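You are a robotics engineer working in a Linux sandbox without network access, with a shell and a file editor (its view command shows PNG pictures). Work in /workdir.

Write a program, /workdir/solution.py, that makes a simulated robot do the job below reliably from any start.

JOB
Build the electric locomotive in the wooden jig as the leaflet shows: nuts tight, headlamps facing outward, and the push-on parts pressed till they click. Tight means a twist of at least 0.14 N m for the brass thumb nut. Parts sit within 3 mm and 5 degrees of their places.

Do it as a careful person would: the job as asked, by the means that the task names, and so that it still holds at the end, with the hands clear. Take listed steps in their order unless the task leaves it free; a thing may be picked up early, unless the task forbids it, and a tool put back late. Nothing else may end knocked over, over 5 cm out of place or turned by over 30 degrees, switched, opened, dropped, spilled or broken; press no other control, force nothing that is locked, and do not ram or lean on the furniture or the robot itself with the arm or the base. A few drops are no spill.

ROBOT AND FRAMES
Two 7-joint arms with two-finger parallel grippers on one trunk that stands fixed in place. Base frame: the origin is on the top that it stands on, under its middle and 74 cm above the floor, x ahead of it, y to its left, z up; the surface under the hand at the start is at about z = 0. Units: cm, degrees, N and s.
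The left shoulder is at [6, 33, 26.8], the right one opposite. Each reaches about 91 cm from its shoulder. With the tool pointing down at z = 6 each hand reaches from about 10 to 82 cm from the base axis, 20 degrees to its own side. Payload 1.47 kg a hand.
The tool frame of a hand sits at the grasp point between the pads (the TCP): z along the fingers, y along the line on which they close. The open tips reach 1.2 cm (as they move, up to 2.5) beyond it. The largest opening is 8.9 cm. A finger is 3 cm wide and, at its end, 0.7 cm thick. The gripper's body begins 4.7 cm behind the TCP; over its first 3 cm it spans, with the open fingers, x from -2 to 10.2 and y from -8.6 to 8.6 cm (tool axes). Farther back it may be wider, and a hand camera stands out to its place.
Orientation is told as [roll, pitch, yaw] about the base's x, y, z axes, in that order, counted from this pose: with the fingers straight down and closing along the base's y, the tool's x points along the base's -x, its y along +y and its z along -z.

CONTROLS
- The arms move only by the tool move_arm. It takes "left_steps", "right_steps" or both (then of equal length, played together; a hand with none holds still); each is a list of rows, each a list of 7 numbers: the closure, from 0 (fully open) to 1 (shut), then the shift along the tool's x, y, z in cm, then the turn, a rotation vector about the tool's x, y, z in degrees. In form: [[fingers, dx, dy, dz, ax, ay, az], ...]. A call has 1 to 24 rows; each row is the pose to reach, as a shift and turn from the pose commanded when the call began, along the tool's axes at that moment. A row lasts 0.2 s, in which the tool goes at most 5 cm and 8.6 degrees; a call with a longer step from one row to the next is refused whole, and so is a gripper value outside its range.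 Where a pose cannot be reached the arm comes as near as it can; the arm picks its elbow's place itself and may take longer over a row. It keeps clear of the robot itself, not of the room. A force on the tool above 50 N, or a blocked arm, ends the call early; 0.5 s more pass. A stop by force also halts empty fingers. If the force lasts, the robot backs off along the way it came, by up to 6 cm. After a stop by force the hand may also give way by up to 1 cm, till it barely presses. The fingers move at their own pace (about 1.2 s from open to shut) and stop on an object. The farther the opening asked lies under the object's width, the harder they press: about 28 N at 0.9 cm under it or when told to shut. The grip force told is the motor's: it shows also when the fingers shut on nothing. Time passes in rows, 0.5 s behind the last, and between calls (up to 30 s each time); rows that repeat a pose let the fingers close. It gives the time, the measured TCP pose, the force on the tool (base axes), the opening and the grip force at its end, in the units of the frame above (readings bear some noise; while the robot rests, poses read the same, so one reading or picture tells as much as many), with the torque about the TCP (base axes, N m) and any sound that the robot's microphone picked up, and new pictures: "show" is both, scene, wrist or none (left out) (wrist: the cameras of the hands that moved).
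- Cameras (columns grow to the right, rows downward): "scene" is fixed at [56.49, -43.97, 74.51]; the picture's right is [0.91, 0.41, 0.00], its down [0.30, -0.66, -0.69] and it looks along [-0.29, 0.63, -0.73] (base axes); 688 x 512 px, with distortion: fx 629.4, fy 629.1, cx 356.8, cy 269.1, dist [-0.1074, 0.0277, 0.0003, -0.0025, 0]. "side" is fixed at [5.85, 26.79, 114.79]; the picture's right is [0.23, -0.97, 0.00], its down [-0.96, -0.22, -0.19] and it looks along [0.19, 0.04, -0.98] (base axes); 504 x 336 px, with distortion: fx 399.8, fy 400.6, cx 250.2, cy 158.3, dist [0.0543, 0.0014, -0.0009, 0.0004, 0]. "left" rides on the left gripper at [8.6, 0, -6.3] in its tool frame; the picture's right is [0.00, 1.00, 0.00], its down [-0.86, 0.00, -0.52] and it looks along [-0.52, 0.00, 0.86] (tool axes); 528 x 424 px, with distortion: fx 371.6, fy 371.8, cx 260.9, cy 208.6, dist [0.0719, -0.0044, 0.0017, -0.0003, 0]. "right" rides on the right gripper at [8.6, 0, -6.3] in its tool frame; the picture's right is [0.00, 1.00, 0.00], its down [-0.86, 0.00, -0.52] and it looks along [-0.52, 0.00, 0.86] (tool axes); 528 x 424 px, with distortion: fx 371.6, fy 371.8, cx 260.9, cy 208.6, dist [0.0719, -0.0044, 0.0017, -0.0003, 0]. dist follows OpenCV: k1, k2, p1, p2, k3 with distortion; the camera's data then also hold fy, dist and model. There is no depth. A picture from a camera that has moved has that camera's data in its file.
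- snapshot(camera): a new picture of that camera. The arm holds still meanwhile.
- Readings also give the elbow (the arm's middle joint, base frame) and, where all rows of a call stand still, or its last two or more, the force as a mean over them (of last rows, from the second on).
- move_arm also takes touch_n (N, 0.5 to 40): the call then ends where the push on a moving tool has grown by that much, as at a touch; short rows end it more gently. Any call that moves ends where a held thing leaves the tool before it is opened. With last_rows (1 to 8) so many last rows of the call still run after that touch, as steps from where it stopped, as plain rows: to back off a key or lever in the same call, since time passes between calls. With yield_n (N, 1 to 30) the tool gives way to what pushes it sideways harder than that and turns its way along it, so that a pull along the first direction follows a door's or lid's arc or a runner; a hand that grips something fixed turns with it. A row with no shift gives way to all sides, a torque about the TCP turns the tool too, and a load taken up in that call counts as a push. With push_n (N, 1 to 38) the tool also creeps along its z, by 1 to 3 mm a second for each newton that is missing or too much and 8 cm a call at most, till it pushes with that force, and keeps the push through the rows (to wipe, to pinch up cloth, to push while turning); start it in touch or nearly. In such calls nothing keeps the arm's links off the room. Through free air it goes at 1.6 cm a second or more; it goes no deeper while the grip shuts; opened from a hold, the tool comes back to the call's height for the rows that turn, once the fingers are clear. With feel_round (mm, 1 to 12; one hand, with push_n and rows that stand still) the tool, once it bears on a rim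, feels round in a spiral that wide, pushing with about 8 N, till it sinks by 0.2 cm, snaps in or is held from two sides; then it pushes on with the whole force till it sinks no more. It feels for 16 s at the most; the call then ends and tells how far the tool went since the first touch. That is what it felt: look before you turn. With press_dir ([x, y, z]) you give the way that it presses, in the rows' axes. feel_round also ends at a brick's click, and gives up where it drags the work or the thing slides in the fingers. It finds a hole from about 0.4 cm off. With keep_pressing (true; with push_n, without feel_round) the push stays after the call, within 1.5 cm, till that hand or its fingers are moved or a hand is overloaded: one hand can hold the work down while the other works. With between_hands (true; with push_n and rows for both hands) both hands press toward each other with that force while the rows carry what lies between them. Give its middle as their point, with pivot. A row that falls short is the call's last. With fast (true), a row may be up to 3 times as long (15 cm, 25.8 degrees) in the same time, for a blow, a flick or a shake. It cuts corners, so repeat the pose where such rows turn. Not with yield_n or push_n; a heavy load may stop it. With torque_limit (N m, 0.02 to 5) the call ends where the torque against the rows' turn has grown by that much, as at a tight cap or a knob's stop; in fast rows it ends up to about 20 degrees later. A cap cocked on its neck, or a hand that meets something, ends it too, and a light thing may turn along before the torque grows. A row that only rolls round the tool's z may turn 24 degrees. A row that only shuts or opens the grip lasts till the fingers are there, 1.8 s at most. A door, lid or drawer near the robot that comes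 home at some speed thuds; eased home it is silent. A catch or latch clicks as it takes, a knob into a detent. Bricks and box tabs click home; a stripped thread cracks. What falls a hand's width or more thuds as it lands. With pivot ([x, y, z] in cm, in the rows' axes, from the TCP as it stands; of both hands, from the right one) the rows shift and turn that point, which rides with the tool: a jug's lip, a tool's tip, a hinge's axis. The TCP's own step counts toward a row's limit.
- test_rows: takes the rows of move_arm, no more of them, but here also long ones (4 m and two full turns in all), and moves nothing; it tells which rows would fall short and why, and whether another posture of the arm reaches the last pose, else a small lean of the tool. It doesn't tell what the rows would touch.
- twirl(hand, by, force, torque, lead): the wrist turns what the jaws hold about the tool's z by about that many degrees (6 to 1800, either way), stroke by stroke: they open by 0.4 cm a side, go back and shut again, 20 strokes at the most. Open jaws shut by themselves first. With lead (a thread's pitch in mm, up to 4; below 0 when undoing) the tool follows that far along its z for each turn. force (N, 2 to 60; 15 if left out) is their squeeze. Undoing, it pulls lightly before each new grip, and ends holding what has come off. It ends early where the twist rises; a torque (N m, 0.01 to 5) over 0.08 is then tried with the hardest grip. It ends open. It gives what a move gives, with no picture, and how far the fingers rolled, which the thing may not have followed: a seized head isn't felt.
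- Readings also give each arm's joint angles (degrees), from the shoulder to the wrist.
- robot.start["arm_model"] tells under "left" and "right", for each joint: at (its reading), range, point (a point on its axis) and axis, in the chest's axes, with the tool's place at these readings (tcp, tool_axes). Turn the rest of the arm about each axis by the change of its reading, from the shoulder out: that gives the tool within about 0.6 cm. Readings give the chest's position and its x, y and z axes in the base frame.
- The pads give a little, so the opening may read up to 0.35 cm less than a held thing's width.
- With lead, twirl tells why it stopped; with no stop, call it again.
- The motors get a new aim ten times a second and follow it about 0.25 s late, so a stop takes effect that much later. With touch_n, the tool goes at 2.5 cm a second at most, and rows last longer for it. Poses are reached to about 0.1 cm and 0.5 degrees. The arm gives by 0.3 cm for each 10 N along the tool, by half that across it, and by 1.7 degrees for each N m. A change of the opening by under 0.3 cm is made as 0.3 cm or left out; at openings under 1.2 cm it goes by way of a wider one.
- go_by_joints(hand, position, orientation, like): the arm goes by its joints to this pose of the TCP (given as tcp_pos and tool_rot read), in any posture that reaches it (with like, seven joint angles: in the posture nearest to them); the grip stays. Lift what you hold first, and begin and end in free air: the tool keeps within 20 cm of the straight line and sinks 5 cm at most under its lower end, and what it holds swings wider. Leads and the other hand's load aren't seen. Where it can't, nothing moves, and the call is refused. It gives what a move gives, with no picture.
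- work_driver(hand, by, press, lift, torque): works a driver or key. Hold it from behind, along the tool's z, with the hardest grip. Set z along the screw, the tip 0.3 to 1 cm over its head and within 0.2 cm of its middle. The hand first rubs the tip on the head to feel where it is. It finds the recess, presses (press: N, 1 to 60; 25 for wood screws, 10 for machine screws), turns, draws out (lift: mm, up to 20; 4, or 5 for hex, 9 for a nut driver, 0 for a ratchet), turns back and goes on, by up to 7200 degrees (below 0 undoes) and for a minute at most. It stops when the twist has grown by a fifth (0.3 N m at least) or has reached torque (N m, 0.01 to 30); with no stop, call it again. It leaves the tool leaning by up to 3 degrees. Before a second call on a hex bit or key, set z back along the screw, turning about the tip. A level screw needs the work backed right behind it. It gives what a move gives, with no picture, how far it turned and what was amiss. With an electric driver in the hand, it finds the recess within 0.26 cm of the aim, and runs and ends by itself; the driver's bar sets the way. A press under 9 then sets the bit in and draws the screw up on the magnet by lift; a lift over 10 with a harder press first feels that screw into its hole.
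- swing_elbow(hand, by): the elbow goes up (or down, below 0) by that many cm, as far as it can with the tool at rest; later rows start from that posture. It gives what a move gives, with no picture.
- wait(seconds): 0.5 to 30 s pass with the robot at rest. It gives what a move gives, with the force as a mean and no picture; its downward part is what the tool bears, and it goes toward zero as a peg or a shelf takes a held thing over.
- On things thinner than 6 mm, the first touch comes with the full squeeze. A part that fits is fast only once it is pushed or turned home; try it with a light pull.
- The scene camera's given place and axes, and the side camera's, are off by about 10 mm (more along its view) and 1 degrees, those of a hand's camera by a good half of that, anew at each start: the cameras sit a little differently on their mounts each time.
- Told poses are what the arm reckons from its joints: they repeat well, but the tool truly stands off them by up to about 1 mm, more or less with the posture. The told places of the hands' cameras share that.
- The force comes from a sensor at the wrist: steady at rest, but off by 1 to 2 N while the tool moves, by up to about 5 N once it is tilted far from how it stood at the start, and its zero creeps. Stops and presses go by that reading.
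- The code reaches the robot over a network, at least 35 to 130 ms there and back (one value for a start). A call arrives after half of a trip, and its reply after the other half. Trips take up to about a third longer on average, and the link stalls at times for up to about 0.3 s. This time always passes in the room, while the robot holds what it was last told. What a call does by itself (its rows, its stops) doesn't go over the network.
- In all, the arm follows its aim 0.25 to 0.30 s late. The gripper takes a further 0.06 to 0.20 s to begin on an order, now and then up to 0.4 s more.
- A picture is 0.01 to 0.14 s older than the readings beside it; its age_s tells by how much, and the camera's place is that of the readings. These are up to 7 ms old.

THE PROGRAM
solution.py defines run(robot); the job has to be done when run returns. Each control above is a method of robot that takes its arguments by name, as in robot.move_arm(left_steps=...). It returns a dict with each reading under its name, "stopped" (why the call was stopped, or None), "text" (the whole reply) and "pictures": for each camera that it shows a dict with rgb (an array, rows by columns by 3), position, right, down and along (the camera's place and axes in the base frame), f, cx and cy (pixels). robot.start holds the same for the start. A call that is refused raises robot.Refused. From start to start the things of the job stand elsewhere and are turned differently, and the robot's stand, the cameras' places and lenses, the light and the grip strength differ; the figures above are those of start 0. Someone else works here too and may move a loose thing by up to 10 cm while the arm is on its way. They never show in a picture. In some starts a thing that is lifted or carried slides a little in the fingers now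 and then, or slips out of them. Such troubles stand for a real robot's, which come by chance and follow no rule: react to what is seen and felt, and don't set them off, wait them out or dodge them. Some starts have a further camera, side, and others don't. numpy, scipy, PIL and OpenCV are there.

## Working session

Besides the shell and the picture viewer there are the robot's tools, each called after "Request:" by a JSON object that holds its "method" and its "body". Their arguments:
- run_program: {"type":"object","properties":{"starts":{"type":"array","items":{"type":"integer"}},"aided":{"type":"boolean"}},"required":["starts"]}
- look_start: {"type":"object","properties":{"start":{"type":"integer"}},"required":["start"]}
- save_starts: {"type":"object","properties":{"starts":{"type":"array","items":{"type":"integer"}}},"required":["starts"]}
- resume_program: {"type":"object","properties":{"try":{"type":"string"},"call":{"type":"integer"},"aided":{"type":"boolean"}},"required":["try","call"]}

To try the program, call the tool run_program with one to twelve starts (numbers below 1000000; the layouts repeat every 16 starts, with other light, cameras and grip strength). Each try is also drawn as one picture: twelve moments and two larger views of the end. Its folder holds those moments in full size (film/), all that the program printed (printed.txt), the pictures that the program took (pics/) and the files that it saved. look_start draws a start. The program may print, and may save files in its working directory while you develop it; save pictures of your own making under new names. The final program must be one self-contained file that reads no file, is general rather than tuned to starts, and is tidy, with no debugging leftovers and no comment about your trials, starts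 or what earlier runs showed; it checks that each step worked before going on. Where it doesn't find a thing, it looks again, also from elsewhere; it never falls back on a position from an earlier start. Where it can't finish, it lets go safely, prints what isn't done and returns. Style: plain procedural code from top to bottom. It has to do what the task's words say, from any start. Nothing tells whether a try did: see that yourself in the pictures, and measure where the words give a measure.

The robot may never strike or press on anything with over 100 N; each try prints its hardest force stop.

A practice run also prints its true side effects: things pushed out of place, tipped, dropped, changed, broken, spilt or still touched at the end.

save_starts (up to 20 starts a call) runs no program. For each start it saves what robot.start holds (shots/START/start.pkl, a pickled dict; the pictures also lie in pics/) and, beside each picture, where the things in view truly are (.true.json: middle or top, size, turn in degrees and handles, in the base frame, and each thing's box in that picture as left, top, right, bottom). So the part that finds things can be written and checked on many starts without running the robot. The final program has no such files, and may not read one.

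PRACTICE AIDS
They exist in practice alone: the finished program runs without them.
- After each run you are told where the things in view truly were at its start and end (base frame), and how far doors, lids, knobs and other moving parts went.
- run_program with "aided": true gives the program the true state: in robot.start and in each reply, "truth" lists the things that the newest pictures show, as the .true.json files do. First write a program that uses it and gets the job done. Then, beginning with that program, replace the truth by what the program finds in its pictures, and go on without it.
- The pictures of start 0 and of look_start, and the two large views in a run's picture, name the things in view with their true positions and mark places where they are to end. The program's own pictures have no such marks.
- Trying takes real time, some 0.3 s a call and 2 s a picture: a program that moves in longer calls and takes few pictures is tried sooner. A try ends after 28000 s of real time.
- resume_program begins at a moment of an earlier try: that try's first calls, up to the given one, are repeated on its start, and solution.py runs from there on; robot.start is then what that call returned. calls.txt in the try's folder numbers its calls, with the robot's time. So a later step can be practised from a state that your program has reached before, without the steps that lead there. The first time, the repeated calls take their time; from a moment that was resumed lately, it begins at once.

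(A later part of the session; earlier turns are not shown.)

```bash
cd /workdir && cat src/a_base.py src/b_solid.py src/c_parts.py
```

```text
"""Builds the model locomotive of the leaflet in its wooden jig.

The hand cameras map the table and are calibrated on the jig. Every part is then located by fitting a
geometric model to the pictures, picked up, checked in the hand, put on by feel and checked in its seat.
Units are cm, degrees and N. A pose is a 4 x 4 matrix.
"""
from functools import cache

import cv2
import numpy as np
from scipy.optimize import minimize
from scipy.spatial.transform import Rotation

HANDS = ("left", "right")
DOWN = np.diag([-1.0, 1.0, -1.0])
UP = np.array([0.0, 0.0, 1.0])
inv = np.linalg.inv
norm = np.linalg.norm
state = {}


# ---------------------------------------------------------------- poses

def pose(position=(0, 0, 0), turn=(0, 0, 0)):
    """A pose from a position and a rotation vector."""
    T = np.eye(4)
    T[:3, :3] = Rotation.from_rotvec(turn, degrees=True).as_matrix()
    T[:3, 3] = position
    return T


def flat(x, y, z=0.0, yaw=0.0):
    return pose((x, y, z), (0, 0, yaw))


def raised(T, height):
    return flat(0, 0, height) @ T


def tool(position, yaw, tilt=0.0):
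    """A hand pose with the fingers down; a positive tilt leans the wrist away from the camera."""
    T = flat(*position, yaw) @ pose(turn=(0, tilt, 0))
    T[:3, :3] = T[:3, :3] @ DOWN
    return T


def apply(T, points):
    return np.asarray(points) @ T[:3, :3].T + T[:3, 3]


def gap(A, B):
    """Shift and rotation vector from pose A to pose B, in the axes of A."""
    D = inv(A) @ B
    return np.r_[D[:3, 3], Rotation.from_matrix(D[:3, :3]).as_rotvec(degrees=True)]


def yaw_of(T):
    """The turn about the vertical of a hand or of an upright part."""
    return np.degrees(np.arctan2(-T[..., 0, 1], T[..., 1, 1]))


def lean_of(T):
    return np.degrees(np.arccos(np.clip(T[2, 2], -1, 1)))


def wrap(angle, period=360):
    return (angle + period / 2) % period - period / 2


def unit(v):
    return v / (norm(v, axis=-1, keepdims=True) + 1e-12)


# ---------------------------------------------------------------- solid models

def bar(axis, outline, start, end, paint, taper=1.0):
    """A convex solid: an outline in the two other axes, drawn out along one. With no length it is a mark."""
    outline = np.array(outline, float)
    top = outline.mean(0) + (outline - outline.mean(0)) * taper
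    k = "xyz".index(axis)
    mark = start == end
    start -= 0.004 * np.sign(end) * mark
    return [(np.insert(outline, k, start, axis=1), np.insert(top, k, end, axis=1), paint, mark)]


def rectangle(u0, u1, v0, v1):
    return [(u0, v0), (u1, v0), (u1, v1), (u0, v1)]


def box(x0, x1, y0, y1, z0, z1, paint):
    return bar("z", rectangle(x0, x1, y0, y1), z0, z1, paint)


def arc(u, v, radius, first, last, count):
    a = np.radians(np.linspace(first, last, count))
    return list(zip(u + radius * np.cos(a), v + radius * np.sin(a)))


def rod(axis, u, v, radius, start, end, paint, taper=1.0):
    sides = 28 if radius > 0.545 else 14
    return bar(axis, arc(u, v, radius, 0, 360, sides + 1)[:-1], start, end, paint, taper)


def pin(x, y, radius, foot, top, paint):
    return rod("z", x, y, radius, foot, top - 0.15, paint) + rod("z", x, y, radius, top - 0.15, top, paint, 0.6)


def wire(start, end, paint):
    along = unit(np.subtract(end, start))
    side = unit(np.cross(along, UP))
    ring = np.array(arc(0, 0, 0.06, 0, 315, 8)) @ np.array([side, np.cross(along, side)])
    return [(ring + start, ring + end, paint, False)]


def mirrored(axes, solids):
    for axis in axes:
        flip = np.where(np.arange(3) == "xyz".index(axis), -1, 1)
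        solids = solids + [(low * flip, high * flip, paint, mark) for low, high, paint, mark in solids]
    return solids


def depths(model, points):
    """How far each point lies outside each solid of a model (below 0 inside)."""
    return np.maximum.reduceat(points @ model["normals"].T - model["levels"], model["firsts"], axis=1)


def build_model(solids, spacing=0.15):
    """Face planes, points along the edges and points on the surface of a set of convex solids."""
    normals, levels, firsts, edges, skin = [], [], [], [], []
    for number, (low, high, paint, mark) in enumerate(solids):
        n = len(low)
        middle = (low + high).mean(0) / 2
        faces = [np.array([low[i], low[(i + 1) % n], high[(i + 1) % n], high[i]]) for i in range(n)] + [low, high]
        centres = np.array([face.mean(0) for face in faces])
        areas = np.array([np.cross(face, np.roll(face, -1, 0)).sum(0) / 2 for face in faces])
        out = unit(areas) * np.sign(((centres - middle) * areas).sum(1, keepdims=True))
        firsts.append(len(normals))
        normals += list(out)
        levels += list((out * centres).sum(1))
        lines = [(high[i], high[(i + 1) % n], i, n + 1) for i in range(n)]
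        if not mark:
            lines += [(low[i], low[(i + 1) % n], i, n) for i in range(n)]
            lines += [(low[i], high[i], i, (i - 1) % n) for i in range(n)]
        for a, b, f, g in lines:
            count = int(np.ceil(norm(b - a) / spacing))
            along = unit(b - a)
            inward = [unit(centres[k] - a - along * ((centres[k] - a) @ along)) for k in (f, g)]
            facts = np.r_[along, out[n + 1 if mark else f], out[g], inward[0], inward[1], number, norm(b - a) / count]
            edges += [np.r_[a + (b - a) * (k + 0.5) / count, facts] for k in range(count)]
        for k in [n + 1] if mark else range(n + 2):
            face = faces[k]
            count = max(1, int(norm(areas[k]) / (1.5 * spacing) ** 2))
            fans = np.cumsum(norm(np.cross(face - centres[k], np.roll(face, -1, 0) - centres[k]), axis=1))
            u, v = (np.arange(count) + 0.5) / count, (np.arange(count) * 0.618 + 0.45) % 1
            i = np.searchsorted(fans, u * fans[-1])
            w = ((u * fans[-1] - np.r_[0, fans][i]) / np.diff(np.r_[0, fans])[i])[:, None]
            rim = face[i] * (1 - w) + face[(i + 1) % len(face)] * w
            points = centres[k] + (rim - centres[k]) * np.sqrt(v)[:, None]
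            skin.append(np.c_[points, np.tile(np.r_[out[k], number, norm(areas[k]) / count], (count, 1))])
    corners = [np.vstack(solid[:2]) for solid in solids]
    model = dict(normals=np.array(normals), levels=np.array(levels), firsts=np.array(firsts), corners=corners,
                 paints=np.array([solid[2] for solid in solids]), marks=np.array([solid[3] for solid in solids]),
                 low=np.vstack(corners).min(0), high=np.vstack(corners).max(0))
    edges, skin = np.array(edges), np.vstack(skin)
    owner = edges[:, 18].astype(int)
    others = (np.arange(len(solids)) != owner[:, None]) & ~model["marks"]
    alike = model["paints"] == model["paints"][owner][:, None]
    real, bare = model["marks"][owner], []
    for out, inward in ((edges[:, 6:9], edges[:, 12:15]), (edges[:, 9:12], edges[:, 15:18])):
        def within(rise, run):
            return (depths(model, edges[:, :3] + 0.012 * out * rise + 0.03 * inward * run) < 0) & others
        bare.append(~within(1, 1).any(1))
        real = real | bare[-1] & ((~(within(-1, -1) & alike).any(1)) | within(1, -1).any(1))
    sharp = ((edges[:, 6:9] * edges[:, 9:12]).sum(1) < 0.85) | model["marks"][owner]
    edges[~bare[0], 6:9], edges[~bare[1], 9:12] = edges[~bare[0], 9:12], edges[~bare[1], 6:9]
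    edges = edges[real]
    model.update(edge=edges[:, :3], along=edges[:, 3:6], side_a=edges[:, 6:9], side_b=edges[:, 9:12],
                 owner=owner[real], length=edges[:, 19], sharp=sharp[real])
    owner = skin[:, 6].astype(int)
    covering = np.where(model["marks"], np.arange(len(solids)) > owner[:, None], np.arange(len(solids)) != owner[:, None])
    under = depths(model, skin[:, :3] + 0.003 * skin[:, 3:6]) < np.where(model["marks"], 0.02, 0)
    skin = skin[~(under & covering).any(1)]
    model.update(skin=skin[:, :3], facing=skin[:, 3:6], skin_owner=skin[:, 6].astype(int), area=skin[:, 7])
    model["limits"] = np.float32([PAINTS[paint] for paint in model["paints"]])[model["skin_owner"]]
    return model


def hidden(model, points, eye, owner=None):
    """Which points a model hides from an eye, all in the model's axes."""
    ray = eye - points
    start = points + 0.03 * unit(ray)
    with np.errstate(divide="ignore", invalid="ignore"):
        a, b = (model["low"] - start) / ray, (model["high"] - start) / ray
    near = np.minimum(a, b).max(1).clip(0) < np.maximum(a, b).min(1).clip(None, 1)
    normals, levels = model["normals"].astype(np.float32), model["levels"].astype(np.float32)
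    here = start[near].astype(np.float32) @ normals.T - levels
    there = normals @ eye.astype(np.float32) - levels
    with np.errstate(divide="ignore", invalid="ignore"):
        cross = here / (here - there)
    enter = np.maximum.reduceat(np.where(here > 0, np.where(there > 0, 2, cross), 0), model["firsts"], axis=1)
    leave = np.minimum.reduceat(np.where((here <= 0) & (there > 0), cross, 1), model["firsts"], axis=1)
    hit = (enter < leave) & ~model["marks"]
    if owner is not None:
        hit[np.arange(len(hit)), owner[near]] = False
    near[near] = hit.any(1)
    return near


# ---------------------------------------------------------------- the parts
# Each stands upright on z = 0 with x along the locomotive; bonnet, coupling and lamp face +x.

def shape_finger():
    pad = arc(1.13, -0.45, 0.34, 0, 90, 4) + arc(-1.13, -0.45, 0.34, 90, 180, 4) + [(-1.46, -3.6), (1.46, -3.6)]
    plate = arc(1.13, -0.37, 0.44, 0, 90, 4) + arc(-1.13, -0.37, 0.44, 90, 180, 4) + [(-1.56, -4.0), (1.56, -4.0)]
    return (bar("y", pad, 0, 0.22, "black") + bar("y", plate, 0.22, 0.71, "black")
            + box(-0.85, 0.85, 0.71, 1.34, -5.0, -1.15, "black"))


def shape_leaflet():
    return bar("y", [(0, 0), (18.3, 0), (18.3, 26.3), (14.0, 26.3)], -21.0, 21.0, "paper")


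def shape_jig():
    cheek = [(1.25, 2.55), (1.88, 2.55), (1.88, 3.75), (1.55, 3.75), (1.25, 3.15)]
    stop = [(8.45, 2.55), (9.08, 2.55), (9.08, 3.75), (8.75, 3.75), (8.45, 3.15)]
    return (box(-11.5, 11.5, -3.8, 3.8, 0, 1.2, "beech")
            + mirrored("x", box(6.2, 9.08, -1.88, 1.88, 1.2, 2.55, "beech") + bar("y", stop, -1.18, 1.18, "beech"))
            + mirrored("xy", bar("x", cheek, 6.2, 8.22, "beech") + rod("z", 10.4, 2.7, 0.38, 1.25, 1.25, "steel")))


def shape_chassis():
    inner = [(1.4, 0.75), (3.36, 0.75), (3.36, 2.15), (3.1, 2.8), (1.4, 2.8)]
    outer = [(3.84, 0.75), (5.0, 0.75), (5.0, 2.8), (4.1, 2.8), (3.84, 2.15)]
    return (box(-5.0, 5.0, -0.9, 0.9, 0, 0.3, "grey") + box(-2.2, 2.2, -0.9, 0.9, 0.3, 1.2, "grey")
            + mirrored("y", box(-5.0, 5.0, 0.9, 1.2, 0, 0.75, "grey") + box(-1.4, 1.4, 0.9, 1.2, 0.75, 1.52, "grey"))
            + mirrored("xy", bar("y", inner, 0.9, 1.2, "grey") + bar("y", outer, 0.9, 1.2, "grey"))
            + mirrored("x", box(5.0, 8.4, -1.2, 1.2, 0, 2.8, "grey") + box(2.2, 2.4, -0.9, 0.9, 0.3, 1.92, "grey")
                       + pin(6.4, 0, 0.25, 2.8, 5.5, "steel")))


def shape_wheelset():
    wheel = (rod("y", 0, 1.45, 1.45, 1.44, 1.52, "steel") + rod("y", 0, 1.45, 1.3, 1.52, 1.9, "steel")
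             + rod("y", 0, 1.45, 1.12, 1.9, 1.9, "red") + rod("y", 0, 1.45, 0.78, 1.44, 1.25, "black", 0.3))
    return (mirrored("y", wheel) + rod("y", 0, 1.45, 0.2, -1.25, 1.25, "steel")
            + rod("y", 0, 1.45, 0.78, -0.25, 0.25, "brass"))


def shape_motor():
    can = [(0.85, 0.3), (0.85, 1.7), (0.6, 2.0), (-0.6, 2.0), (-0.85, 1.7), (-0.85, 0.3), (-0.6, 0), (0.6, 0)]
    end = (bar("x", can, 1.71, 1.99, "black") + rod("x", 0, 1.0, 0.1, 1.99, 2.9, "steel")
           + rod("x", 0, 1.0, 0.38, 2.9, 4.5, "brass"))
    return bar("x", can, -1.71, 1.71, "steel") + mirrored("x", end) + box(-0.9, 0.9, -0.35, 0.35, 2.0, 2.0, "brass")


def shape_footplate():
    end = (box(2.42, 10.0, -2.9, 2.9, 1.3, 1.6, "black") + rod("z", 6.4, 0, 0.31, 1.6, 1.6, "dark")
           + bar("y", [(3.3, 1.6), (3.66, 1.6), (3.5, 2.11), (3.41, 2.11)], -1.91, 1.91, "black")
           + bar("y", [(8.52, 1.6), (8.85, 1.6), (8.66, 2.11), (8.55, 2.11)], -1.91, 1.91, "black")
           + box(9.7, 10.0, -2.9, 2.9, 0, 1.3, "red") + box(10.0, 11.3, -0.6, 0.6, 0.05, 0.38, "black")
           + pin(10.75, 0, 0.18, 0.38, 1.32, "steel"))
    side = (box(-2.42, 2.42, 1.01, 2.9, 1.3, 1.6, "black") + box(-9.7, 9.7, 2.7, 2.9, 0.7, 1.3, "black")
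            + pin(0, 1.55, 0.18, 1.6, 2.25, "brass")
            + bar("x", [(2.2, 1.6), (2.53, 1.6), (2.41, 2.11), (2.3, 2.11)], -2.6, 2.6, "black"))
    buffer = rod("x", 2.05, 0.62, 0.17, 10.0, 10.55, "black") + rod("x", 2.05, 0.62, 0.41, 10.55, 10.74, "black")
    return mirrored("x", end) + mirrored("y", side) + mirrored("xy", buffer)


def shape_disc():
    return rod("z", 0, 0, 1.7, 0, 1.4, "grey") + rod("z", 0, 0, 0.28, 1.4, 1.4, "dark")


def shape_nut():
    return rod("z", 0, 0, 1.1, 0, 1.1, "brass") + rod("z", 0, 0, 0.28, 1.1, 1.1, "dark")


def shape_board():
    pads = box(0.65, 0.85, 1.4, 1.82, 1.0, 1.0, "steel") + box(0.95, 1.15, 1.4, 1.82, 1.0, 1.0, "steel")
    end = box(-1.3, 1.3, 1.05, 2.05, 0, 0.86, "black") + box(-0.4, 0.4, 1.29, 1.86, 1.0, 1.0, "black")
    return (box(-1.3, 1.3, -2.05, 2.05, 0.86, 1.0, "green") + mirrored("y", end) + mirrored("xy", pads)
            + pin(0, 0, 0.2, 1.0, 1.7, "brass"))


def shape_speaker():
    return (rod("z", 0, 0, 0.8, 0, 0.9, "steel") + rod("z", 0, 0, 1.1, 0.9, 1.4, "black")
            + rod("z", 0, 0, 1.1, 1.4, 1.4, "steel") + rod("z", 0, 0, 0.94, 1.4, 1.4, "black"))


def shape_cab():
    def windows(axis, face, spans):
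        return sum((bar(axis, rectangle(a, b, 3.5, 4.67), face, face, "dark") for a, b in spans), [])
    side = (box(-2.95, 2.95, 2.55, 2.8, 0, 2.72, "red") + box(-2.95, 2.95, 2.55, 2.8, 2.72, 5.2, "cream")
            + windows("y", 2.8, [(-2.5, -1.04), (-0.73, 0.73), (1.04, 2.5)]))
    end = (box(2.7, 2.95, -2.55, 2.55, 0, 2.72, "red") + box(2.7, 2.95, -2.55, 2.55, 2.72, 5.2, "cream")
           + windows("x", 2.95, [(-2.14, -0.25), (0.25, 2.14)]))
    return mirrored("y", side) + mirrored("x", end)


def shape_bonnet():
    shell = [(-2.2, 0), (2.2, 0)] + arc(1.4, 2.45, 0.8, 0, 90, 5) + arc(-1.4, 2.45, 0.8, 90, 180, 5)
    return (bar("x", shell, -3.1, 3.1, "red") + pin(2.02, 0, 0.2, 3.25, 3.9, "brass")
            + bar("x", rectangle(-1.3, 1.3, 0.9, 2.6), 3.1, 3.1, "dark")
            + mirrored("y", bar("y", rectangle(-3.05, 3.05, 0.45, 0.75), 2.2, 2.2, "cream")))


def shape_coupling():
    return (box(-0.6, 0.6, -0.6, 0.6, 0, 1.5, "iron") + rod("z", 0, 0, 0.22, 1.5, 1.5, "dark")
            + box(0.6, 1.8, -0.17, 0.17, 0, 0.44, "iron") + box(1.43, 1.8, -0.17, 0.17, 0.44, 1.0, "iron")
            + box(1.15, 1.43, -0.17, 0.17, 0.7, 1.0, "iron"))


def shape_roof():
    vault = [(-2.9, 0.7), (2.9, 0.7), (2.9, 0.97), (2.03, 1.28), (0.9, 1.45), (-0.9, 1.45), (-2.03, 1.28), (-2.9, 0.97)]
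    return (box(-2.65, 2.65, -2.5, 2.5, 0, 0.7, "grey") + bar("x", vault, -3.3, 3.3, "grey")
            + box(-2.0, 2.0, -1.4, 1.4, 1.2, 2.1, "grey") + mirrored("x", pin(1.1, 0, 0.2, 2.1, 2.7, "steel")))


def shape_pantograph():
    base = [(1.1, 0), (1.1, 0.9), (0.95, 1.1), (-0.95, 1.1), (-1.1, 0.9), (-1.1, 0)]
    arms = (wire((0.68, 0.89, 1.1), (2.15, 0.89, 1.9), "steel") + wire((2.15, 0.89, 1.9), (0, 0.56, 3.04), "steel")
            + wire((0.19, 1.2, 3.2), (0.19, 1.7, 2.95), "red"))
    end = wire((0.19, -1.2, 3.2), (0.19, 1.2, 3.2), "red") + wire((2.15, -0.89, 1.9), (2.15, 0.89, 1.9), "steel")
    return (bar("x", base, -1.8, 1.8, "red") + mirrored("x", end + rod("z", 1.1, 0, 0.22, 1.1, 1.1, "dark"))
            + mirrored("xy", arms))


def shape_lamp():
    return (box(-0.58, 0.58, -0.58, 0.58, 0, 0.82, "black") + rod("x", 0, 1.4, 0.6, -0.48, 0.61, "black")
            + rod("x", 0, 1.4, 0.6, -0.48, -0.8, "black", 0.5) + rod("x", 0, 1.4, 0.64, 0.61, 0.72, "brass")
            + rod("x", 0, 1.4, 0.49, 0.72, 0.72, "cream") + rod("z", 0, 0, 0.22, -0.001, -0.001, "dark"))


# Lowest and highest brightness, yellowness and redness of each paint, against the table's wood.
PAINTS = dict(black=(-9, -0.25, -0.5, 0.25, -0.13, 0.1), iron=(-1.6, 0.15, -0.5, 0.15, -0.13, 0.06),
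              grey=(-1.1, 9, -0.5, -0.06, -0.13, 0.05), steel=(-1.0, 9, -0.5, 0.15, -0.11, 0.07),
              brass=(-0.8, 9, 0.08, 9, -0.3, 0.06), red=(-9, 0.3, -9, 9, 0.06, 9), green=(-9, 0.3, -9, 9, -9, -0.15),
              cream=(-1.2, 9, -0.22, 0.15, -0.1, 0.15), dark=(-9, -0.1, -9, 9, -9, 9),
              beech=(-0.8, 0.4, -0.1, 0.25, 0.028, 0.2), paper=(-1.0, 9, -0.5, -0.08, -0.12, 0.06))
MODELS = {name[6:]: build_model(make(), 0.5 if name == "shape_leaflet" else 0.15)
          for name, make in list(globals().items()) if name.startswith("shape_")}


def middle(kind, T):
    return apply(T, (MODELS[kind]["low"] + MODELS[kind]["high"]) / 2)


def extent(kind):
    return MODELS[kind]["high"] - MODELS[kind]["low"]
```

```bash
cd /workdir && cat src/d_fit.py src/e_arm.py src/f_room.py
```

```text
# ---------------------------------------------------------------- fitting models to pictures

def told_pose(picture):
    T = pose(picture["position"])
    T[:3, :3] = Rotation.from_matrix(np.array([picture[k] for k in ("right", "down", "along")]).T).as_matrix()
    return T


def make_view(hand, picture, opening):
    return dict(hand=hand, rgb=np.ascontiguousarray(picture["rgb"], np.uint8), opening=opening,
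                tool=told_pose(picture) @ inv(state["told mount"][hand]),
                focal=np.array([picture["f"], picture.get("fy", picture["f"])]),
                centre=np.array([picture["cx"], picture["cy"]]), dist=np.array(picture.get("dist", np.zeros(5)), float))


def focal(view):
    return view["focal"] * state["zoom"][view["hand"]]


def camera(view):
    return view["tool"] @ state["mount"][view["hand"]]


def project(view, points):
    """Pixels of points in the base frame; those behind or far beside the camera land outside the picture."""
    q = apply(inv(camera(view)), points)
    x, y = (np.clip(q[..., k] / np.maximum(q[..., 2], 1e-3), -1.5, 1.5) for k in (0, 1))
    k1, k2, p1, p2, k3 = view["dist"]
    r = x * x + y * y
    stretch = 1 + r * (k1 + r * (k2 + r * k3))
    u = x * stretch + 2 * p1 * x * y + p2 * (r + 2 * x * x)
    v = y * stretch + 2 * p2 * x * y + p1 * (r + 2 * y * y)
    return np.stack([u, v], -1) * focal(view) + view["centre"]


def ground(view, pixels, height=0.0):
    """Where the rays through pixels meet a level plane."""
    lens = np.eye(3)
    lens[[0, 1], [0, 1]], lens[:2, 2] = focal(view), view["centre"]
    xy = cv2.undistortPoints(np.array(pixels, float).reshape(-1, 1, 2), lens, view["dist"]).reshape(-1, 2)
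    C = camera(view)
    rays = np.c_[xy, np.ones(len(xy))] @ C[:3, :3].T
    return C[:3, 3] + rays * ((height - C[2, 3]) / np.minimum(rays[:, 2:], -1e-3))


def inside(view, pixels, margin=2):
    return ((pixels > margin) & (pixels < np.array(view["rgb"].shape[1::-1]) - 1 - margin)).all(-1)


def sample(image, pixels):
    grid = pixels.astype(np.float32).reshape(-1, pixels.shape[-2], 2)
    found = cv2.remap(image, grid, None, cv2.INTER_LINEAR, borderMode=cv2.BORDER_REPLICATE)
    return found.reshape(pixels.shape[:-1] + image.shape[2:])


def tip_depth(opening):
    """How far the fingertips reach beyond the TCP."""
    return np.sqrt(5.5 ** 2 - (opening / 2 - 0.9) ** 2) - 3.0


def finger_poses(view):
    shift = (0, view["opening"] / 2, tip_depth(view["opening"]))
    return [view["tool"] @ flat(0, 0, 0, yaw) @ pose(shift) for yaw in (0, 180)]


def in_sight(view, points, blockers):
    """Which points in the base frame lie in the picture, behind neither the fingers nor other things."""
    eye = camera(view)[:3, 3]
    pixels = project(view, points)
    seen = inside(view, pixels, 4)
    if "screened" in view:
        seen[seen] = view["screened"][tuple(pixels[seen, ::-1].astype(int).T)] == 0
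    for kind, T in list(blockers) + [("finger", F) for F in finger_poses(view)]:
        back = inv(T)
        seen[seen] = ~hidden(MODELS[kind], apply(back, points[seen]), apply(back, eye))
    return seen


def thinned(chosen, most):
    return chosen[np.linspace(0, len(chosen) - 1, most).astype(int)] if len(chosen) > most else chosen


def visible_edges(view, model, T, blockers=(), most=900):
    eye = apply(inv(T), camera(view)[:3, 3])
    ray = unit(eye - model["edge"])
    a, b = (model["side_a"] * ray).sum(1), (model["side_b"] * ray).sum(1)
    facing = np.where(model["sharp"], (a > 0) | (b > 0), a * b < 0) & (np.abs((model["along"] * ray).sum(1)) < 0.96)
    chosen = thinned(np.flatnonzero(facing), most)
    chosen = chosen[in_sight(view, apply(T, model["edge"][chosen]), blockers)]
    return chosen[~hidden(model, model["edge"][chosen], eye, model["owner"][chosen])]


def contrast(view):
    """The picture as brightness and two strengthened colour differences."""
    if "contrast" not in view:
        mix = np.array([[0.4, 0.45, 0.15], [1.3, -1.3, 0], [0, 0.9, -0.9]], np.float32)
        image = cv2.transform(view["rgb"].astype(np.float32), mix)
        image[..., 1:] = cv2.GaussianBlur(image[..., 1:], (0, 0), 0.7)
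        view["contrast"] = image
    return view["contrast"]


def edge_offsets(view, points, along, reach):
    """Searches across edges: the distance in pixels to the likeliest step, its strength and the way across."""
    pixels = project(view, points)
    tangent = unit(project(view, points + 0.02 * along) - pixels)
    across = np.c_[-tangent[:, 1], tangent[:, 0]]
    steps = np.arange(-reach - 1.5, reach + 1.6, 0.5)
    line = pixels[:, None] + steps[:, None] * across[:, None]
    profile = sum(sample(contrast(view), line + side * tangent[:, None]) for side in (-1.2, 0, 1.2)) / 3
    slope = norm(profile[:, 3:] - profile[:, :-3], axis=2)
    before, peak, after = slope[:, :-2], slope[:, 1:-1], slope[:, 2:]
    spot = steps[2:-3] + 0.25 + 0.25 * (after - before) / np.maximum(2 * peak - before - after, 1e-3)
    strength = peak / (profile[:, 2:-3, 0] + 45)
    merit = np.where((peak >= before) & (peak > after), np.minimum(strength, 0.2) * np.exp(-(spot / reach) ** 2), 0)
    best = np.arange(len(points)), merit.argmax(1)
    found = merit[best] > 0
    return np.where(found, spot[best], reach), strength[best] * found, across


def pixel_rates(view, points, across, frame):
    """Pixels that points move across their edges for each cm and degree that they move in the axes of a frame."""
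    C = camera(view)
    q = apply(inv(C), points)
    n = across * focal(view) / q[:, 2:]
    rate = np.c_[n, -(n * q[:, :2]).sum(1) / q[:, 2]] @ C[:3, :3].T @ frame[:3, :3]
    return np.c_[rate, np.radians(np.cross(apply(inv(frame), points), rate))]


def trust(strength):
    return np.clip((strength - 0.03) / 0.07, 0, 1)


def solve_robustly(rates, offsets, weights, reach, stiffness, away):
    """The step that fits most edges, held by a spring towards where the estimate began."""
    step = np.zeros(rates.shape[1])
    for scale in (reach, reach / 2, reach / 3, reach / 4):
        w = weights / (1 + ((offsets - rates @ step) / max(scale, 0.35)) ** 2) ** 2
        information = rates.T @ (rates * w[:, None]) + stiffness
        step = np.linalg.solve(information, rates.T @ (w * offsets) - stiffness @ away)
    return step


def refine(solids, views, spread, reaches, blockers=(), most=900, axes=np.eye(4)):
    """Fits the edges of pairs of kind and pose to views, moving all of them as one.

    spread is how far they may shift and turn along the given axes, reaches how many pixels each round searches.
    Returns the change of pose and the share of the visible edges that the pictures show.
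    """
    frame, change, away = axes.copy(), np.eye(4), np.zeros(6)
    frame[:3, 3] = np.mean([middle(kind, T) for kind, T in solids], 0)
    stiffness = np.diag(np.array(spread, float) ** -2)
    for turn, reach in enumerate(reaches):
        moved = [(kind, change @ T) for kind, T in solids]
        if turn in (0, len(reaches) - 2):
            chosen = [(view, k, visible_edges(view, MODELS[kind], T, moved[:k] + moved[k + 1:] + list(blockers), most))
                      for view in views for k, (kind, T) in enumerate(moved)]
        rows = []
        for view, k, i in chosen:
            model, T = MODELS[moved[k][0]], moved[k][1]
            if len(i) > 5:
                points = apply(T, model["edge"][i])
                offsets, strength, across = edge_offsets(view, points, model["along"][i] @ T[:3, :3].T, reach)
                rows.append(np.c_[pixel_rates(view, points, across, frame), offsets, trust(strength),
                                  model["length"][i] / model["length"][i].mean()])
        if not rows:
            return change, 0.0
        rates, offsets, trusted, lengths = (np.vstack(rows)[:, k] for k in (slice(6), 6, 7, 8))
        step = solve_robustly(rates, offsets, trusted * lengths, reach, stiffness, away)
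        away += step
        change = frame @ pose(step[:3], step[3:]) @ inv(frame) @ change
    leeway = 0.7 + 0.02 * norm(rates[:, :3], axis=1)
    return change, np.average(trusted * np.exp(-((offsets - rates @ step) / leeway) ** 2), weights=lengths)


def calibrate(views, things, reaches):
    """Fits the cameras' mounts and focal lengths, together with the things' poses, to those things and the fingers."""
    count = 14 + 6 * (len(things) + len(views))
    spread = np.r_[np.tile([0.6, 0.6, 1.2, 0.6, 0.6, 0.6, 0.006], 2), np.tile([2, 2, 0.03, 0.05, 0.05, 10], len(things)),
                   np.tile([0.04, 0.04, 0.04, 0.06, 0.06, 0.06], len(views))]
    away = np.zeros(count)
    away[:14] = np.ravel([np.r_[gap(state["told mount"][h], state["mount"][h]), state["zoom"][h] - 1] for h in HANDS])
    for reach in reaches:
        rates, facts = [], []
        for v, view in enumerate(views, len(things)):
            seen = [(t, thing["kind"], thing["pose"]) for t, thing in enumerate(things)]
            for t, kind, T in seen + [(None, "finger", F) for F in finger_poses(view)]:
                model = MODELS[kind]
                i = visible_edges(view, model, T, most=1500 if kind == "jig" else 400)
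                if len(i) < 10:
                    continue
                points = apply(T, model["edge"][i])
                offsets, strength, across = edge_offsets(view, points, model["along"][i] @ T[:3, :3].T, reach)
                block, first = np.zeros((len(i), count), np.float32), 7 * HANDS.index(view["hand"])
                block[:, first:first + 6] = -pixel_rates(view, points, across, camera(view))
                block[:, first + 6] = ((project(view, points) - view["centre"]) * across).sum(1)
                if t is not None:
                    block[:, 14 + 6 * t:20 + 6 * t] = pixel_rates(view, points, across, pose(T[:3, 3]))
                    block[:, 14 + 6 * v:20 + 6 * v] = -pixel_rates(view, points, across, view["tool"])
                rates.append(block)
                facts.append(np.c_[offsets, trust(strength) * (0.1 if t is None else 1)])
        step = solve_robustly(np.vstack(rates), *np.vstack(facts).T, reach, np.diag(spread ** -2), away)
        away += step
        for hand, change in zip(HANDS, step[:14].reshape(2, 7)):
            state["mount"][hand] = state["mount"][hand] @ pose(change[:3], change[3:6])
            state["zoom"][hand] += change[6]
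        changes = [pose(change[:3], change[3:]) for change in step[14:].reshape(-1, 6)]
        for thing, change in zip(things, changes):
            here = pose(thing["pose"][:3, 3])
            thing["pose"] = here @ change @ inv(here) @ thing["pose"]
        for view, change in zip(views, changes[len(things):]):
            view["tool"] = view["tool"] @ change


# ---------------------------------------------------------------- the arms

WIDEST = 8.89


class Trouble(Exception):
    """A step did not go as planned."""


class Refusal(Trouble):
    """The robot would not make a move."""


def command(name, **arguments):
    try:
        reply = getattr(state["robot"], name)(**arguments)
    except state["robot"].Refused as refusal:
        raise Refusal(f"{name} was refused: {refusal}")
    if "left_tcp_pos" in reply:
        state["reading"] = reply
    return reply


def reading(hand, name):
    return np.array(state["reading"][f"{hand}_{name}"], float)


def hand_pose(hand):
    T = pose(reading(hand, "tcp_pos"))
    T[:3, :3] = Rotation.from_euler("xyz", reading(hand, "tool_rot"), degrees=True).as_matrix() @ DOWN
    return T


def side_of(hand):
    return 1 if hand == "left" else -1


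def other(hand):
    return HANDS[hand == "left"]


def shoulder(hand):
    return np.add(state["arms"][hand]["point"][0], state["chest"])


def forward(hand, angles):
    """For rows of joint angles: the tool's poses, and a point and the axis of each joint."""
    arm = state["arms"][hand]
    turns = np.radians(np.atleast_2d(angles) - arm["at"])[..., None, None]
    T, points, axes = pose(state["chest"]), [], []
    for joint, (point, axis) in enumerate(zip(np.array(arm["point"]), unit(np.array(arm["axis"])))):
        K = np.cross(np.eye(3), axis)
        step = np.tile(np.eye(4), (len(turns), 1, 1))
        step[:, :3, :3] += np.sin(turns[:, joint]) * K + (1 - np.cos(turns[:, joint])) * (K @ K)
        step[:, :3, 3] = point - step[:, :3, :3] @ point
        T = T @ step
        points.append(T[:, :3, :3] @ point + T[:, :3, 3])
        axes.append(T[:, :3, :3] @ axis)
    grasp = pose(arm["tcp"])
    grasp[:3, :3] = np.transpose(arm["tool_axes"])
    return T @ grasp, np.stack(points, 1), np.stack(axes, 1)


def inverse(hand, poses, near=None):
    """Joint angles with the elbow up for tool poses, and the strain of each posture (infinite if out of reach)."""
    poses = np.reshape(poses, (-1, 4, 4))
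    low, high = np.transpose(state["arms"][hand]["range"])
    wrist = poses[:, :3, 3] - 25 * poses[:, :3, 2] - shoulder(hand)
    bearing, radius = np.degrees(np.arctan2(wrist[:, 1], wrist[:, 0])), norm(wrist[:, :2], axis=1)
    q = np.zeros((len(poses), 7))
    q[:, 0] = -side_of(hand) * bearing
    q[:, 1] = np.interp(radius, [20, 45, 70], [-50, 0, 55])
    q[:, 3] = np.interp(radius, [20, 45, 70], [165, 125, 40])
    q[:, 5] = 180 - q[:, 1] - q[:, 3]
    q[:, 6] = side_of(hand) * wrap(yaw_of(poses) - bearing - 180)
    if near is not None:
        q[:] = near
    for _ in range(22):
        T, points, axes = forward(hand, q)
        twist = Rotation.from_matrix(poses[:, :3, :3] @ T[:, :3, :3].transpose(0, 2, 1)).as_rotvec()
        error = np.c_[poses[:, :3, 3] - T[:, :3, 3], 30 * twist]
        J = np.concatenate([np.cross(axes, T[:, None, :3, 3] - points), 30 * axes], 2)
        excess = np.radians(q - np.clip(q, low + 20, high - 20))
        spring = np.where(excess != 0, 0.3, 0.0)
        pull = spring * excess
        spring[:, 2] += 0.02
        pull[:, 2] += 0.02 * np.radians(q[:, 2])
        damped = J @ J.transpose(0, 2, 1) + (spring + 0.05)[:, :, None] * np.eye(7)
        step = np.degrees(np.linalg.solve(damped, J @ error[..., None] - pull[..., None])[..., 0])
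        q = np.clip(q + step * np.minimum(1, 20 / (np.abs(step).max(1, keepdims=True) + 1e-9)), low + 3, high - 3)
    spare = np.minimum(q - low, high - q)
    spare[:, 3] = np.minimum(spare[:, 3], q[:, 3] - 18)
    strain = (np.clip(1 - spare / 35, 0, None) ** 2).sum(1) * 3 + (q[:, 2] / 40) ** 2 + (q[:, 4] / 90) ** 2
    return q, np.where((norm(error, axis=1) < 0.1) & (spare.min(1) > 7), strain, np.inf)


def glide(hand, goal, step=4.5, hold=0, **options):
    """Moves the tool in a straight line; options go to move_arm."""
    way = gap(hand_pose(hand), goal)
    way[3:] *= norm(way[3:]) > 0.45
    count = int(max(1, np.ceil(norm(way[:3]) / step), np.ceil(norm(way[3:]) / 8)))
    if count + hold > 24:
        reply = glide(hand, hand_pose(hand) @ pose(way[:3] / 2, way[3:] / 2), step, **options)
        return reply if reply["stopped"] else glide(hand, goal, step, hold, **options)
    rows = [[state["closure"][hand], *(way * min(k / count, 1)).tolist()] for k in range(1, count + hold + 1)]
    return command("move_arm", **{hand + "_steps": rows}, **options)


def set_fingers(hand, opening):
    state["closure"][hand] = float(np.clip(1 - opening / WIDEST, 0, 1))
    command("move_arm", **{hand + "_steps": [[state["closure"][hand], 0, 0, 0, 0, 0, 0]] * 2})
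    return float(reading(hand, "opening"))


def look(hand):
    command("wait", seconds=0.5)
    return make_view(hand, command("snapshot", camera=hand)["pictures"][hand], float(reading(hand, "opening")))


# ---------------------------------------------------------------- keeping clear

CELL = 0.25
CORNER = np.array([-36.0, -84.0])
GRID = CORNER + CELL * (np.stack(np.meshgrid(np.arange(512), np.arange(800), indexing="ij"), -1) + 0.5)
TALL = 200.0
BALLS = np.array([5.5, 5.5, 9.5, 6.5, 6.5, 7.5, 6.5, 6.5, 6.5, 7.0, 5.0, 6.0, 4.5, 3.0])


def cells(points, size=CELL):
    i = np.floor((points[..., :2] - CORNER) / size).astype(np.int32)
    return tuple(np.clip(i[..., k], 0, int(GRID.shape[k] * CELL / size) - 1) for k in (0, 1))


def spread(heights, size, count):
    """A height map grown sideways and upward, cell by cell."""
    layers = []
    for k in range(count):
        heights = cv2.dilate(heights, cv2.getStructuringElement(cv2.MORPH_CROSS if k % 2 else cv2.MORPH_RECT, (3, 3)))
        layers.append(np.where(heights > 0, heights + np.float32(k * size), 0).astype(np.float16))
    return np.stack(layers, -1)


def stamp(heights, kind, T):
    points = apply(T, np.vstack([MODELS[kind]["skin"], MODELS[kind]["edge"]]))
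    np.maximum.at(heights, cells(points), points[:, 2])


def on_the_table():
    return [thing for thing in state["things"] if not any(held and held[0] is thing for held in state["held"].values())]


def obstacles(but=None):
    """The heights of all that stands on the table, finely for the hand and coarsely for the arm."""
    heights = state["clutter"].copy()
    for thing in on_the_table():
        if thing is not but:
            stamp(heights, thing["kind"], thing["pose"])
    coarse = heights.reshape(len(heights) // 4, 4, -1, 4).max((1, 3))
    return spread(heights, CELL, 10), spread(coarse, 1.0, 14)


def room(layers, size, points):
    """How far points stay from the obstacles, as far as the layers tell."""
    return (points[..., 2, None] > layers[cells(points, size)]).sum(-1) * size


def lattice(xs, ys, zs):
    return np.stack(np.meshgrid(xs, ys, zs), -1).reshape(-1, 3)


def finger_points(opening):
    tip, half = tip_depth(opening), opening / 2
    one = np.vstack([lattice(np.linspace(-1.5, 1.5, 7), [half, half + 0.7], [tip]),
                     lattice([-1.5, 1.5], [half, half + 0.7], tip - np.arange(0.5, 4.1, 0.7)),
                     lattice([-0.9, -0.3, 0.3, 0.9], [half + 1.4], [tip - 1.1, tip - 2.5, tip - 4])])
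    return np.vstack([one, one * [1, -1, 1]])


def body_points(opening):
    knuckle, depth = np.interp(opening, [0, WIDEST], [5.6, 8.6]), np.interp(opening, [0, WIDEST], [-4.2, -6.0])
    links = [(x, y, z) for x in (-1.3, 0, 1.3) for y, z in np.linspace((opening / 2 + 1.4, tip_depth(opening) - 4),
                                                                       (knuckle, depth), 5)]
    one = np.vstack([links, lattice([-2, 0, 2], np.linspace(0, 5.2, 5), [-4.5]),
                     lattice([-3.6, 3.6], [0, 2.6, 5.2], [-11, -14]), lattice([-5.5, -3.1], [0, 1.3, 2.6], [-8.1, -11.6]),
                     lattice([4, 5.6, 7.2, 9, 10.8], [0, 1.3], [-6.2, -9.5])])
    return np.vstack([one, one * [1, -1, 1]])


def carried(poses, points):
    return np.einsum("nab,kb->nka", poses[:, :3, :3], points) + poses[:, None, :3, 3]


def balls(hand, angles):
    """The middles of balls of radius BALLS that cover an arm from its foot to the camera."""
    T, joints, _ = forward(hand, angles)
    top, upper, elbow, wrist = (joints[:, k] for k in (0, 2, 3, 4))
    links = [top - 20 * UP, top - 12 * UP, top, (top + upper) / 2, upper, elbow,
             (2 * elbow + wrist) / 3, (elbow + 2 * wrist) / 3, wrist]
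    ends = carried(T, np.array([(0, 0, -24), (0, 0, -16), (0, 0, -9), (0, 0, -2), (9, 0, -8)]))
    return np.concatenate([np.stack(links, 1), ends], 1)


def arm_room(hand, angles, maps, other_angles):
    """How far the arm stays from the room, from itself and from the other arm."""
    own, beside = balls(hand, angles), balls(other(hand), other_angles)
    apart = norm(own[:, 3:, None] - beside, axis=-1) - BALLS[3:, None] - BALLS
    folded = norm(own[:, 8:, None] - own[:, None, :4], axis=-1) - BALLS[8:, None] - BALLS[:4]
    around = np.minimum(room(maps[1], 1.0, own[:, 3:11]), own[:, 3:11, 2]) - BALLS[3:11]
    return np.minimum.reduce([apart.min((1, 2)) - 2, folded.min((1, 2)) + 1, around.min(1)])


def hand_room(poses, points, maps, floor):
    """How far points that ride with the tool stay from obstacles; 0 where they come lower than floor."""
    points = carried(poses, points)
    return np.where(points[..., 2] > floor, room(maps[0], CELL, points), 0).min(1)
```

```bash
cd /workdir && cat src/g_move.py src/h_map.py
```

```text
# ---------------------------------------------------------------- moving through free air

def load_points(hand):
    """Points on the fingers and on what they hold, in the tool's axes."""
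    points = finger_points(float(reading(hand, "opening")))
    if state["held"][hand]:
        thing, grip = state["held"][hand]
        skin = MODELS[thing["kind"]]["skin"]
        points = np.vstack([points, apply(grip, skin[thinned(np.arange(len(skin)), 400)])])
    return points


def sweep(stops):
    """Closely spaced joint angles on the way through the given ones."""
    return np.vstack([np.linspace(a, b, 2 + int((np.abs(b - a) * [1, 1, 0.5, 0.7, 0.4, 0.4, 0.2]).max() / 1.2))
                      for a, b in zip(stops, stops[1:])])


def way_is_clear(hand, stops, maps):
    """Whether the way by the joints keeps its distance, or at least as much of it as its two ends have."""
    angles = sweep(stops)
    poses = forward(hand, angles)[0]
    for gaps, wanted in ((arm_room(hand, angles, maps, reading(other(hand), "joint angles")), 2.0),
                         (hand_room(poses, load_points(hand), maps, 1.0), 1.5),
                         (hand_room(poses, body_points(float(reading(hand, "opening"))), maps, 1.0), 2.0)):
        first = gaps[0] if gaps[0] < 0 else np.clip(gaps[0], 0.25, wanted)
        last = np.clip(gaps[-1], 0.25, wanted)
        between = max(min(first, last), 0.25)
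        if (gaps + 0.01 < np.interp(np.linspace(0, 4, len(gaps)), [0, 1, 3, 4], [first, between, between, last])).any():
            return False
    return True


def at_height(T, height):
    return raised(T, max(0.0, height - T[2, 3]))


def around_shoulder(hand, bearing, radius, height):
    place = shoulder(hand)[:2] + radius * np.array([np.cos(np.radians(bearing)), np.sin(np.radians(bearing))])
    return tool((*place, height), bearing + 180)


def bearing_of(hand, T):
    x, y = T[:2, 3] - shoulder(hand)[:2]
    return np.degrees(np.arctan2(y, x))


def find_way(hand, goal, maps, detours=(False, True)):
    """The lowest clear way to a pose: straight up, by the joints, straight down. None if there is none."""
    start, now = hand_pose(hand), reading(hand, "joint angles")
    for detour in detours:
        for height in (0, 8, 10, 12, 14, 16, 19, 22, 26, 30, 36):
            stops = [at_height(start, height), at_height(goal, height), goal]
            if detour:
                stops[1:1] = [around_shoulder(hand, bearing_of(hand, T), 35, max(T[2, 3], 12)) for T in stops[:2]]
            angles, strain = inverse(hand, stops)
            lift, reached = inverse(hand, stops[0], now)
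            angles[0], strain[0] = (lift[0], reached[0]) if height > start[2, 3] else (now, 0)
            if np.isfinite(strain).all() and way_is_clear(hand, angles[:-1], maps):
                if arm_room(hand, sweep(angles[-2:]), maps, reading(other(hand), "joint angles")).min() > 0:
                    return stops[:-1], angles[:-1]
    return None


def checked(hand, reply, goal):
    if reply["stopped"] or norm(gap(hand_pose(hand), goal) * [1, 1, 1, 0.2, 0.2, 0.2]) > 1.0:
        raise Trouble(f"the {hand} arm stopped on its way: {reply['stopped']}")


def jump(hand, goal, angles):
    turn = Rotation.from_matrix(goal[:3, :3] @ DOWN).as_euler("xyz", degrees=True)
    checked(hand, command("go_by_joints", hand=hand, position=goal[:3, 3].tolist(), orientation=turn.tolist(),
                          like=angles.tolist()), goal)


def follow(hand, before, after, goal):
    """Goes from one posture to another by the joints; where that is refused, in short straight pieces."""
    try:
        jump(hand, goal, after)
    except Refusal:
        note("REFUSAL FALLBACK")
        for T in list(forward(hand, sweep([before, after])[6:-3:6])[0]) + [goal]:
            checked(hand, glide(hand, T), T)


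def travel(hand, goal):
    way = find_way(hand, goal, obstacles())
    if way is None:
        raise Trouble(f"the {hand} arm has no clear way")
    stops, angles = way
    if stops[0][2, 3] > hand_pose(hand)[2, 3] + 0.2:
        checked(hand, glide(hand, stops[0]), stops[0])
    for stop, before, after in zip(stops[1:], angles, angles[1:]):
        pieces = np.linspace(before, after, 2 + int(abs(after[0] - before[0]) / 55))
        for first, last, T in zip(pieces, pieces[1:], list(forward(hand, pieces)[0][1:-1]) + [stop]):
            follow(hand, first, last, T)
    if stops[-1][2, 3] > goal[2, 3] + 0.01:
        checked(hand, glide(hand, goal, step=3.0), goal)


def with_room(hand, poses):
    """Those of the poses at which the arm, the hand and its load keep well clear of everything."""
    poses, maps = np.array(poses), obstacles()
    angles, strain = inverse(hand, poses)
    clear = np.isfinite(strain) & (arm_room(hand, angles, maps, reading(other(hand), "joint angles")) > 0.5)
    points = np.vstack([load_points(hand), finger_points(WIDEST), body_points(WIDEST)])
    return poses[clear & (hand_room(poses, points, maps, 1.0) >= 1)]


def travel_to_any(hand, poses):
    """Goes to the first of some poses to which there is a way. Returns whether there was one."""
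    for goal in with_room(hand, poses)[:4]:
        if find_way(hand, goal, obstacles()):
            travel(hand, goal)
            return True
    return False


def parking(hand):
    return around_shoulder(hand, 15 if hand == "left" else -45, 27, 50)


def park(hand):
    if norm(hand_pose(hand)[:3, 3] - parking(hand)[:3, 3]) > 2:
        travel(hand, parking(hand))


def camera_at(hand, position, yaw, tilt):
    T = tool(position, yaw, tilt)
    T[:3, 3] -= T[:3, :3] @ state["mount"][hand][:3, 3]
    return T


def looking_at(hand, point, distance, yaw, tilt):
    along = (tool((0, 0, 0), yaw, tilt) @ state["mount"][hand])[:3, 2]
    return camera_at(hand, point - distance * along, yaw, tilt)


# ---------------------------------------------------------------- telling the table from what stands on it

def tints(view):
    """The picture as logarithms of brightness, yellowness and redness."""
    logs = np.log(cv2.GaussianBlur(view["rgb"].astype(np.float32), (0, 0), 0.7) + 4)
    return cv2.transform(logs, np.array([[0, 1, 0], [0, 1, -1], [1, -1.3, 0.3]], np.float32))


def learn_wood(views):
    """The commonest yellowish tint in one camera's pictures."""
    found = np.vstack([tints(view)[:280:4, ::4].reshape(-1, 3) for view in views])
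    found = found[(found[:, 1] > 0.24) & (found[:, 0] > 4.0)]
    middle = np.median(found, 0)
    for width in (3, 2, 1, 1, 1):
        middle = np.median(found[(np.abs(found - middle) < np.array([0.5, 0.06, 0.02]) * width).all(1)], 0)
    return middle


def silhouette(view, solids):
    """Which pixels the given pairs of kind and pose cover."""
    mask = np.zeros(view["rgb"].shape[:2], np.uint8)
    for kind, T in solids:
        corners = MODELS[kind]["corners"]
        pixels = np.rint(8 * project(view, apply(T, np.vstack(corners)))).astype(np.int32)
        for solid in np.split(pixels, np.cumsum([len(c) for c in corners])[:-1]):
            cv2.fillConvexPoly(mask, cv2.convexHull(solid), 1, shift=3)
    return mask


def finger_mask(view):
    return silhouette(view, [("finger", F) for F in finger_poses(view)])


def find_fingers(views):
    """Shifts a camera's mount until the fingers cover what stays dark in all its pictures."""
    hand = views[0]["hand"]
    brightest = np.max([view["rgb"][220:-10, :, 1] for view in views], 0)
    dark = cv2.threshold(brightest, 0, 1, cv2.THRESH_BINARY_INV + cv2.THRESH_OTSU)[1]

    def mismatch(shift):
        state["mount"][hand] = state["told mount"][hand] @ pose(shift)
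        return np.count_nonzero(finger_mask(views[0])[220:-10] != dark)
    options = dict(initial_simplex=np.vstack([np.zeros(3), 0.5 * np.eye(3)]), xatol=0.02, fatol=20)
    mismatch(minimize(mismatch, np.zeros(3), method="Nelder-Mead", options=options).x)


def colours(view):
    """Tints as differences from the table's, with its light and shade taken out; also marks the bare table."""
    if "colours" not in view:
        found = tints(view) - state["wood"][view["hand"]].astype(np.float32)
        light, yellow, red = cv2.split(found)
        glare = np.clip(view["rgb"][..., 0] - np.float32(215), 0, None) / 40
        alike = (yellow > -0.1 - 0.04 * glare) & (yellow < 0.17) & (red < 0.1) & (red > -0.045 - 0.06 * glare)
        alike &= cv2.morphologyEx(light, cv2.MORPH_GRADIENT, np.ones((5, 5), np.uint8)) < 0.3
        weight = (alike & (light > -0.9)).astype(np.float32)
        total, count = (cv2.GaussianBlur(cv2.resize(a, None, fx=0.25, fy=0.25, interpolation=cv2.INTER_AREA), (0, 0), 5)
                        for a in (weight * light, weight))
        found[..., 0] -= cv2.resize((total - 0.001) / (count + 0.01), light.shape[::-1])
        found[view["rgb"][..., 1] > 246, 1:] = np.nan
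        view["fingers"] = view["covered"] = cv2.dilate(finger_mask(view), np.ones((7, 7), np.uint8)) > 0
        bare = alike & (found[..., 0] > -0.45) & (found[..., 0] < 0.25) & ~view["fingers"]
        view["bare"] = cv2.medianBlur(bare.astype(np.uint8), 3) > 0
        view["colours"] = found
    return view["colours"]


def fits(found, limits):
    """Whether colours lie within a paint's limits. Glare has no tint and is judged by its brightness."""
    return ~((found < limits[..., 0::2]) | (found > limits[..., 1::2])).any(-1)


def lookup(view, points):
    """Which points a view shows, and their rows and columns."""
    pixels = project(view, points)
    column, row = (np.rint(pixels[..., k]).astype(np.int32).clip(0, view["rgb"].shape[1 - k] - 1) for k in (0, 1))
    return inside(view, pixels) & ~view["fingers"][row, column], (row, column)


def tally(views, points, mask="bare"):
    """In how many views each point is seen, and in how many of them it lies within a mask."""
    seen, within = np.zeros((2,) + points.shape[:-1], np.uint8)
    for view in views:
        colours(view)
        shown, pixels = lookup(view, points)
        shown &= norm(points - camera(view)[:3, 3], axis=-1) < 85
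        seen += shown
        within += shown & view[mask][pixels]
    return seen, within


FLOOR = np.dstack([GRID, np.zeros(GRID.shape[:2])])[::2, ::2]


def largest_patch(mask):
    mask = cv2.morphologyEx(mask.astype(np.uint8), cv2.MORPH_OPEN, np.ones((7, 7), np.uint8))
    labels = cv2.connectedComponents(mask)[1]
    return (labels == np.bincount(labels.ravel(), mask.ravel()).argmax()) & (mask > 0)


def find_walls(views):
    """How far ahead and to the left the table is known to reach."""
    top = largest_patch(tally(views, FLOOR)[1] > 0)
    return FLOOR[top.sum(1) > 24, 0, 0].max(initial=55) - 0.5, FLOOR[0, top.sum(0) > 24, 1].max(initial=50) - 0.5


def fixtures(far, left):
    """A height map of the walls and of the robot's post."""
    return np.float32(TALL) * ((GRID[..., 0] > far) | (GRID[..., 1] > left) | (norm(GRID, axis=-1) < 5.5))
```

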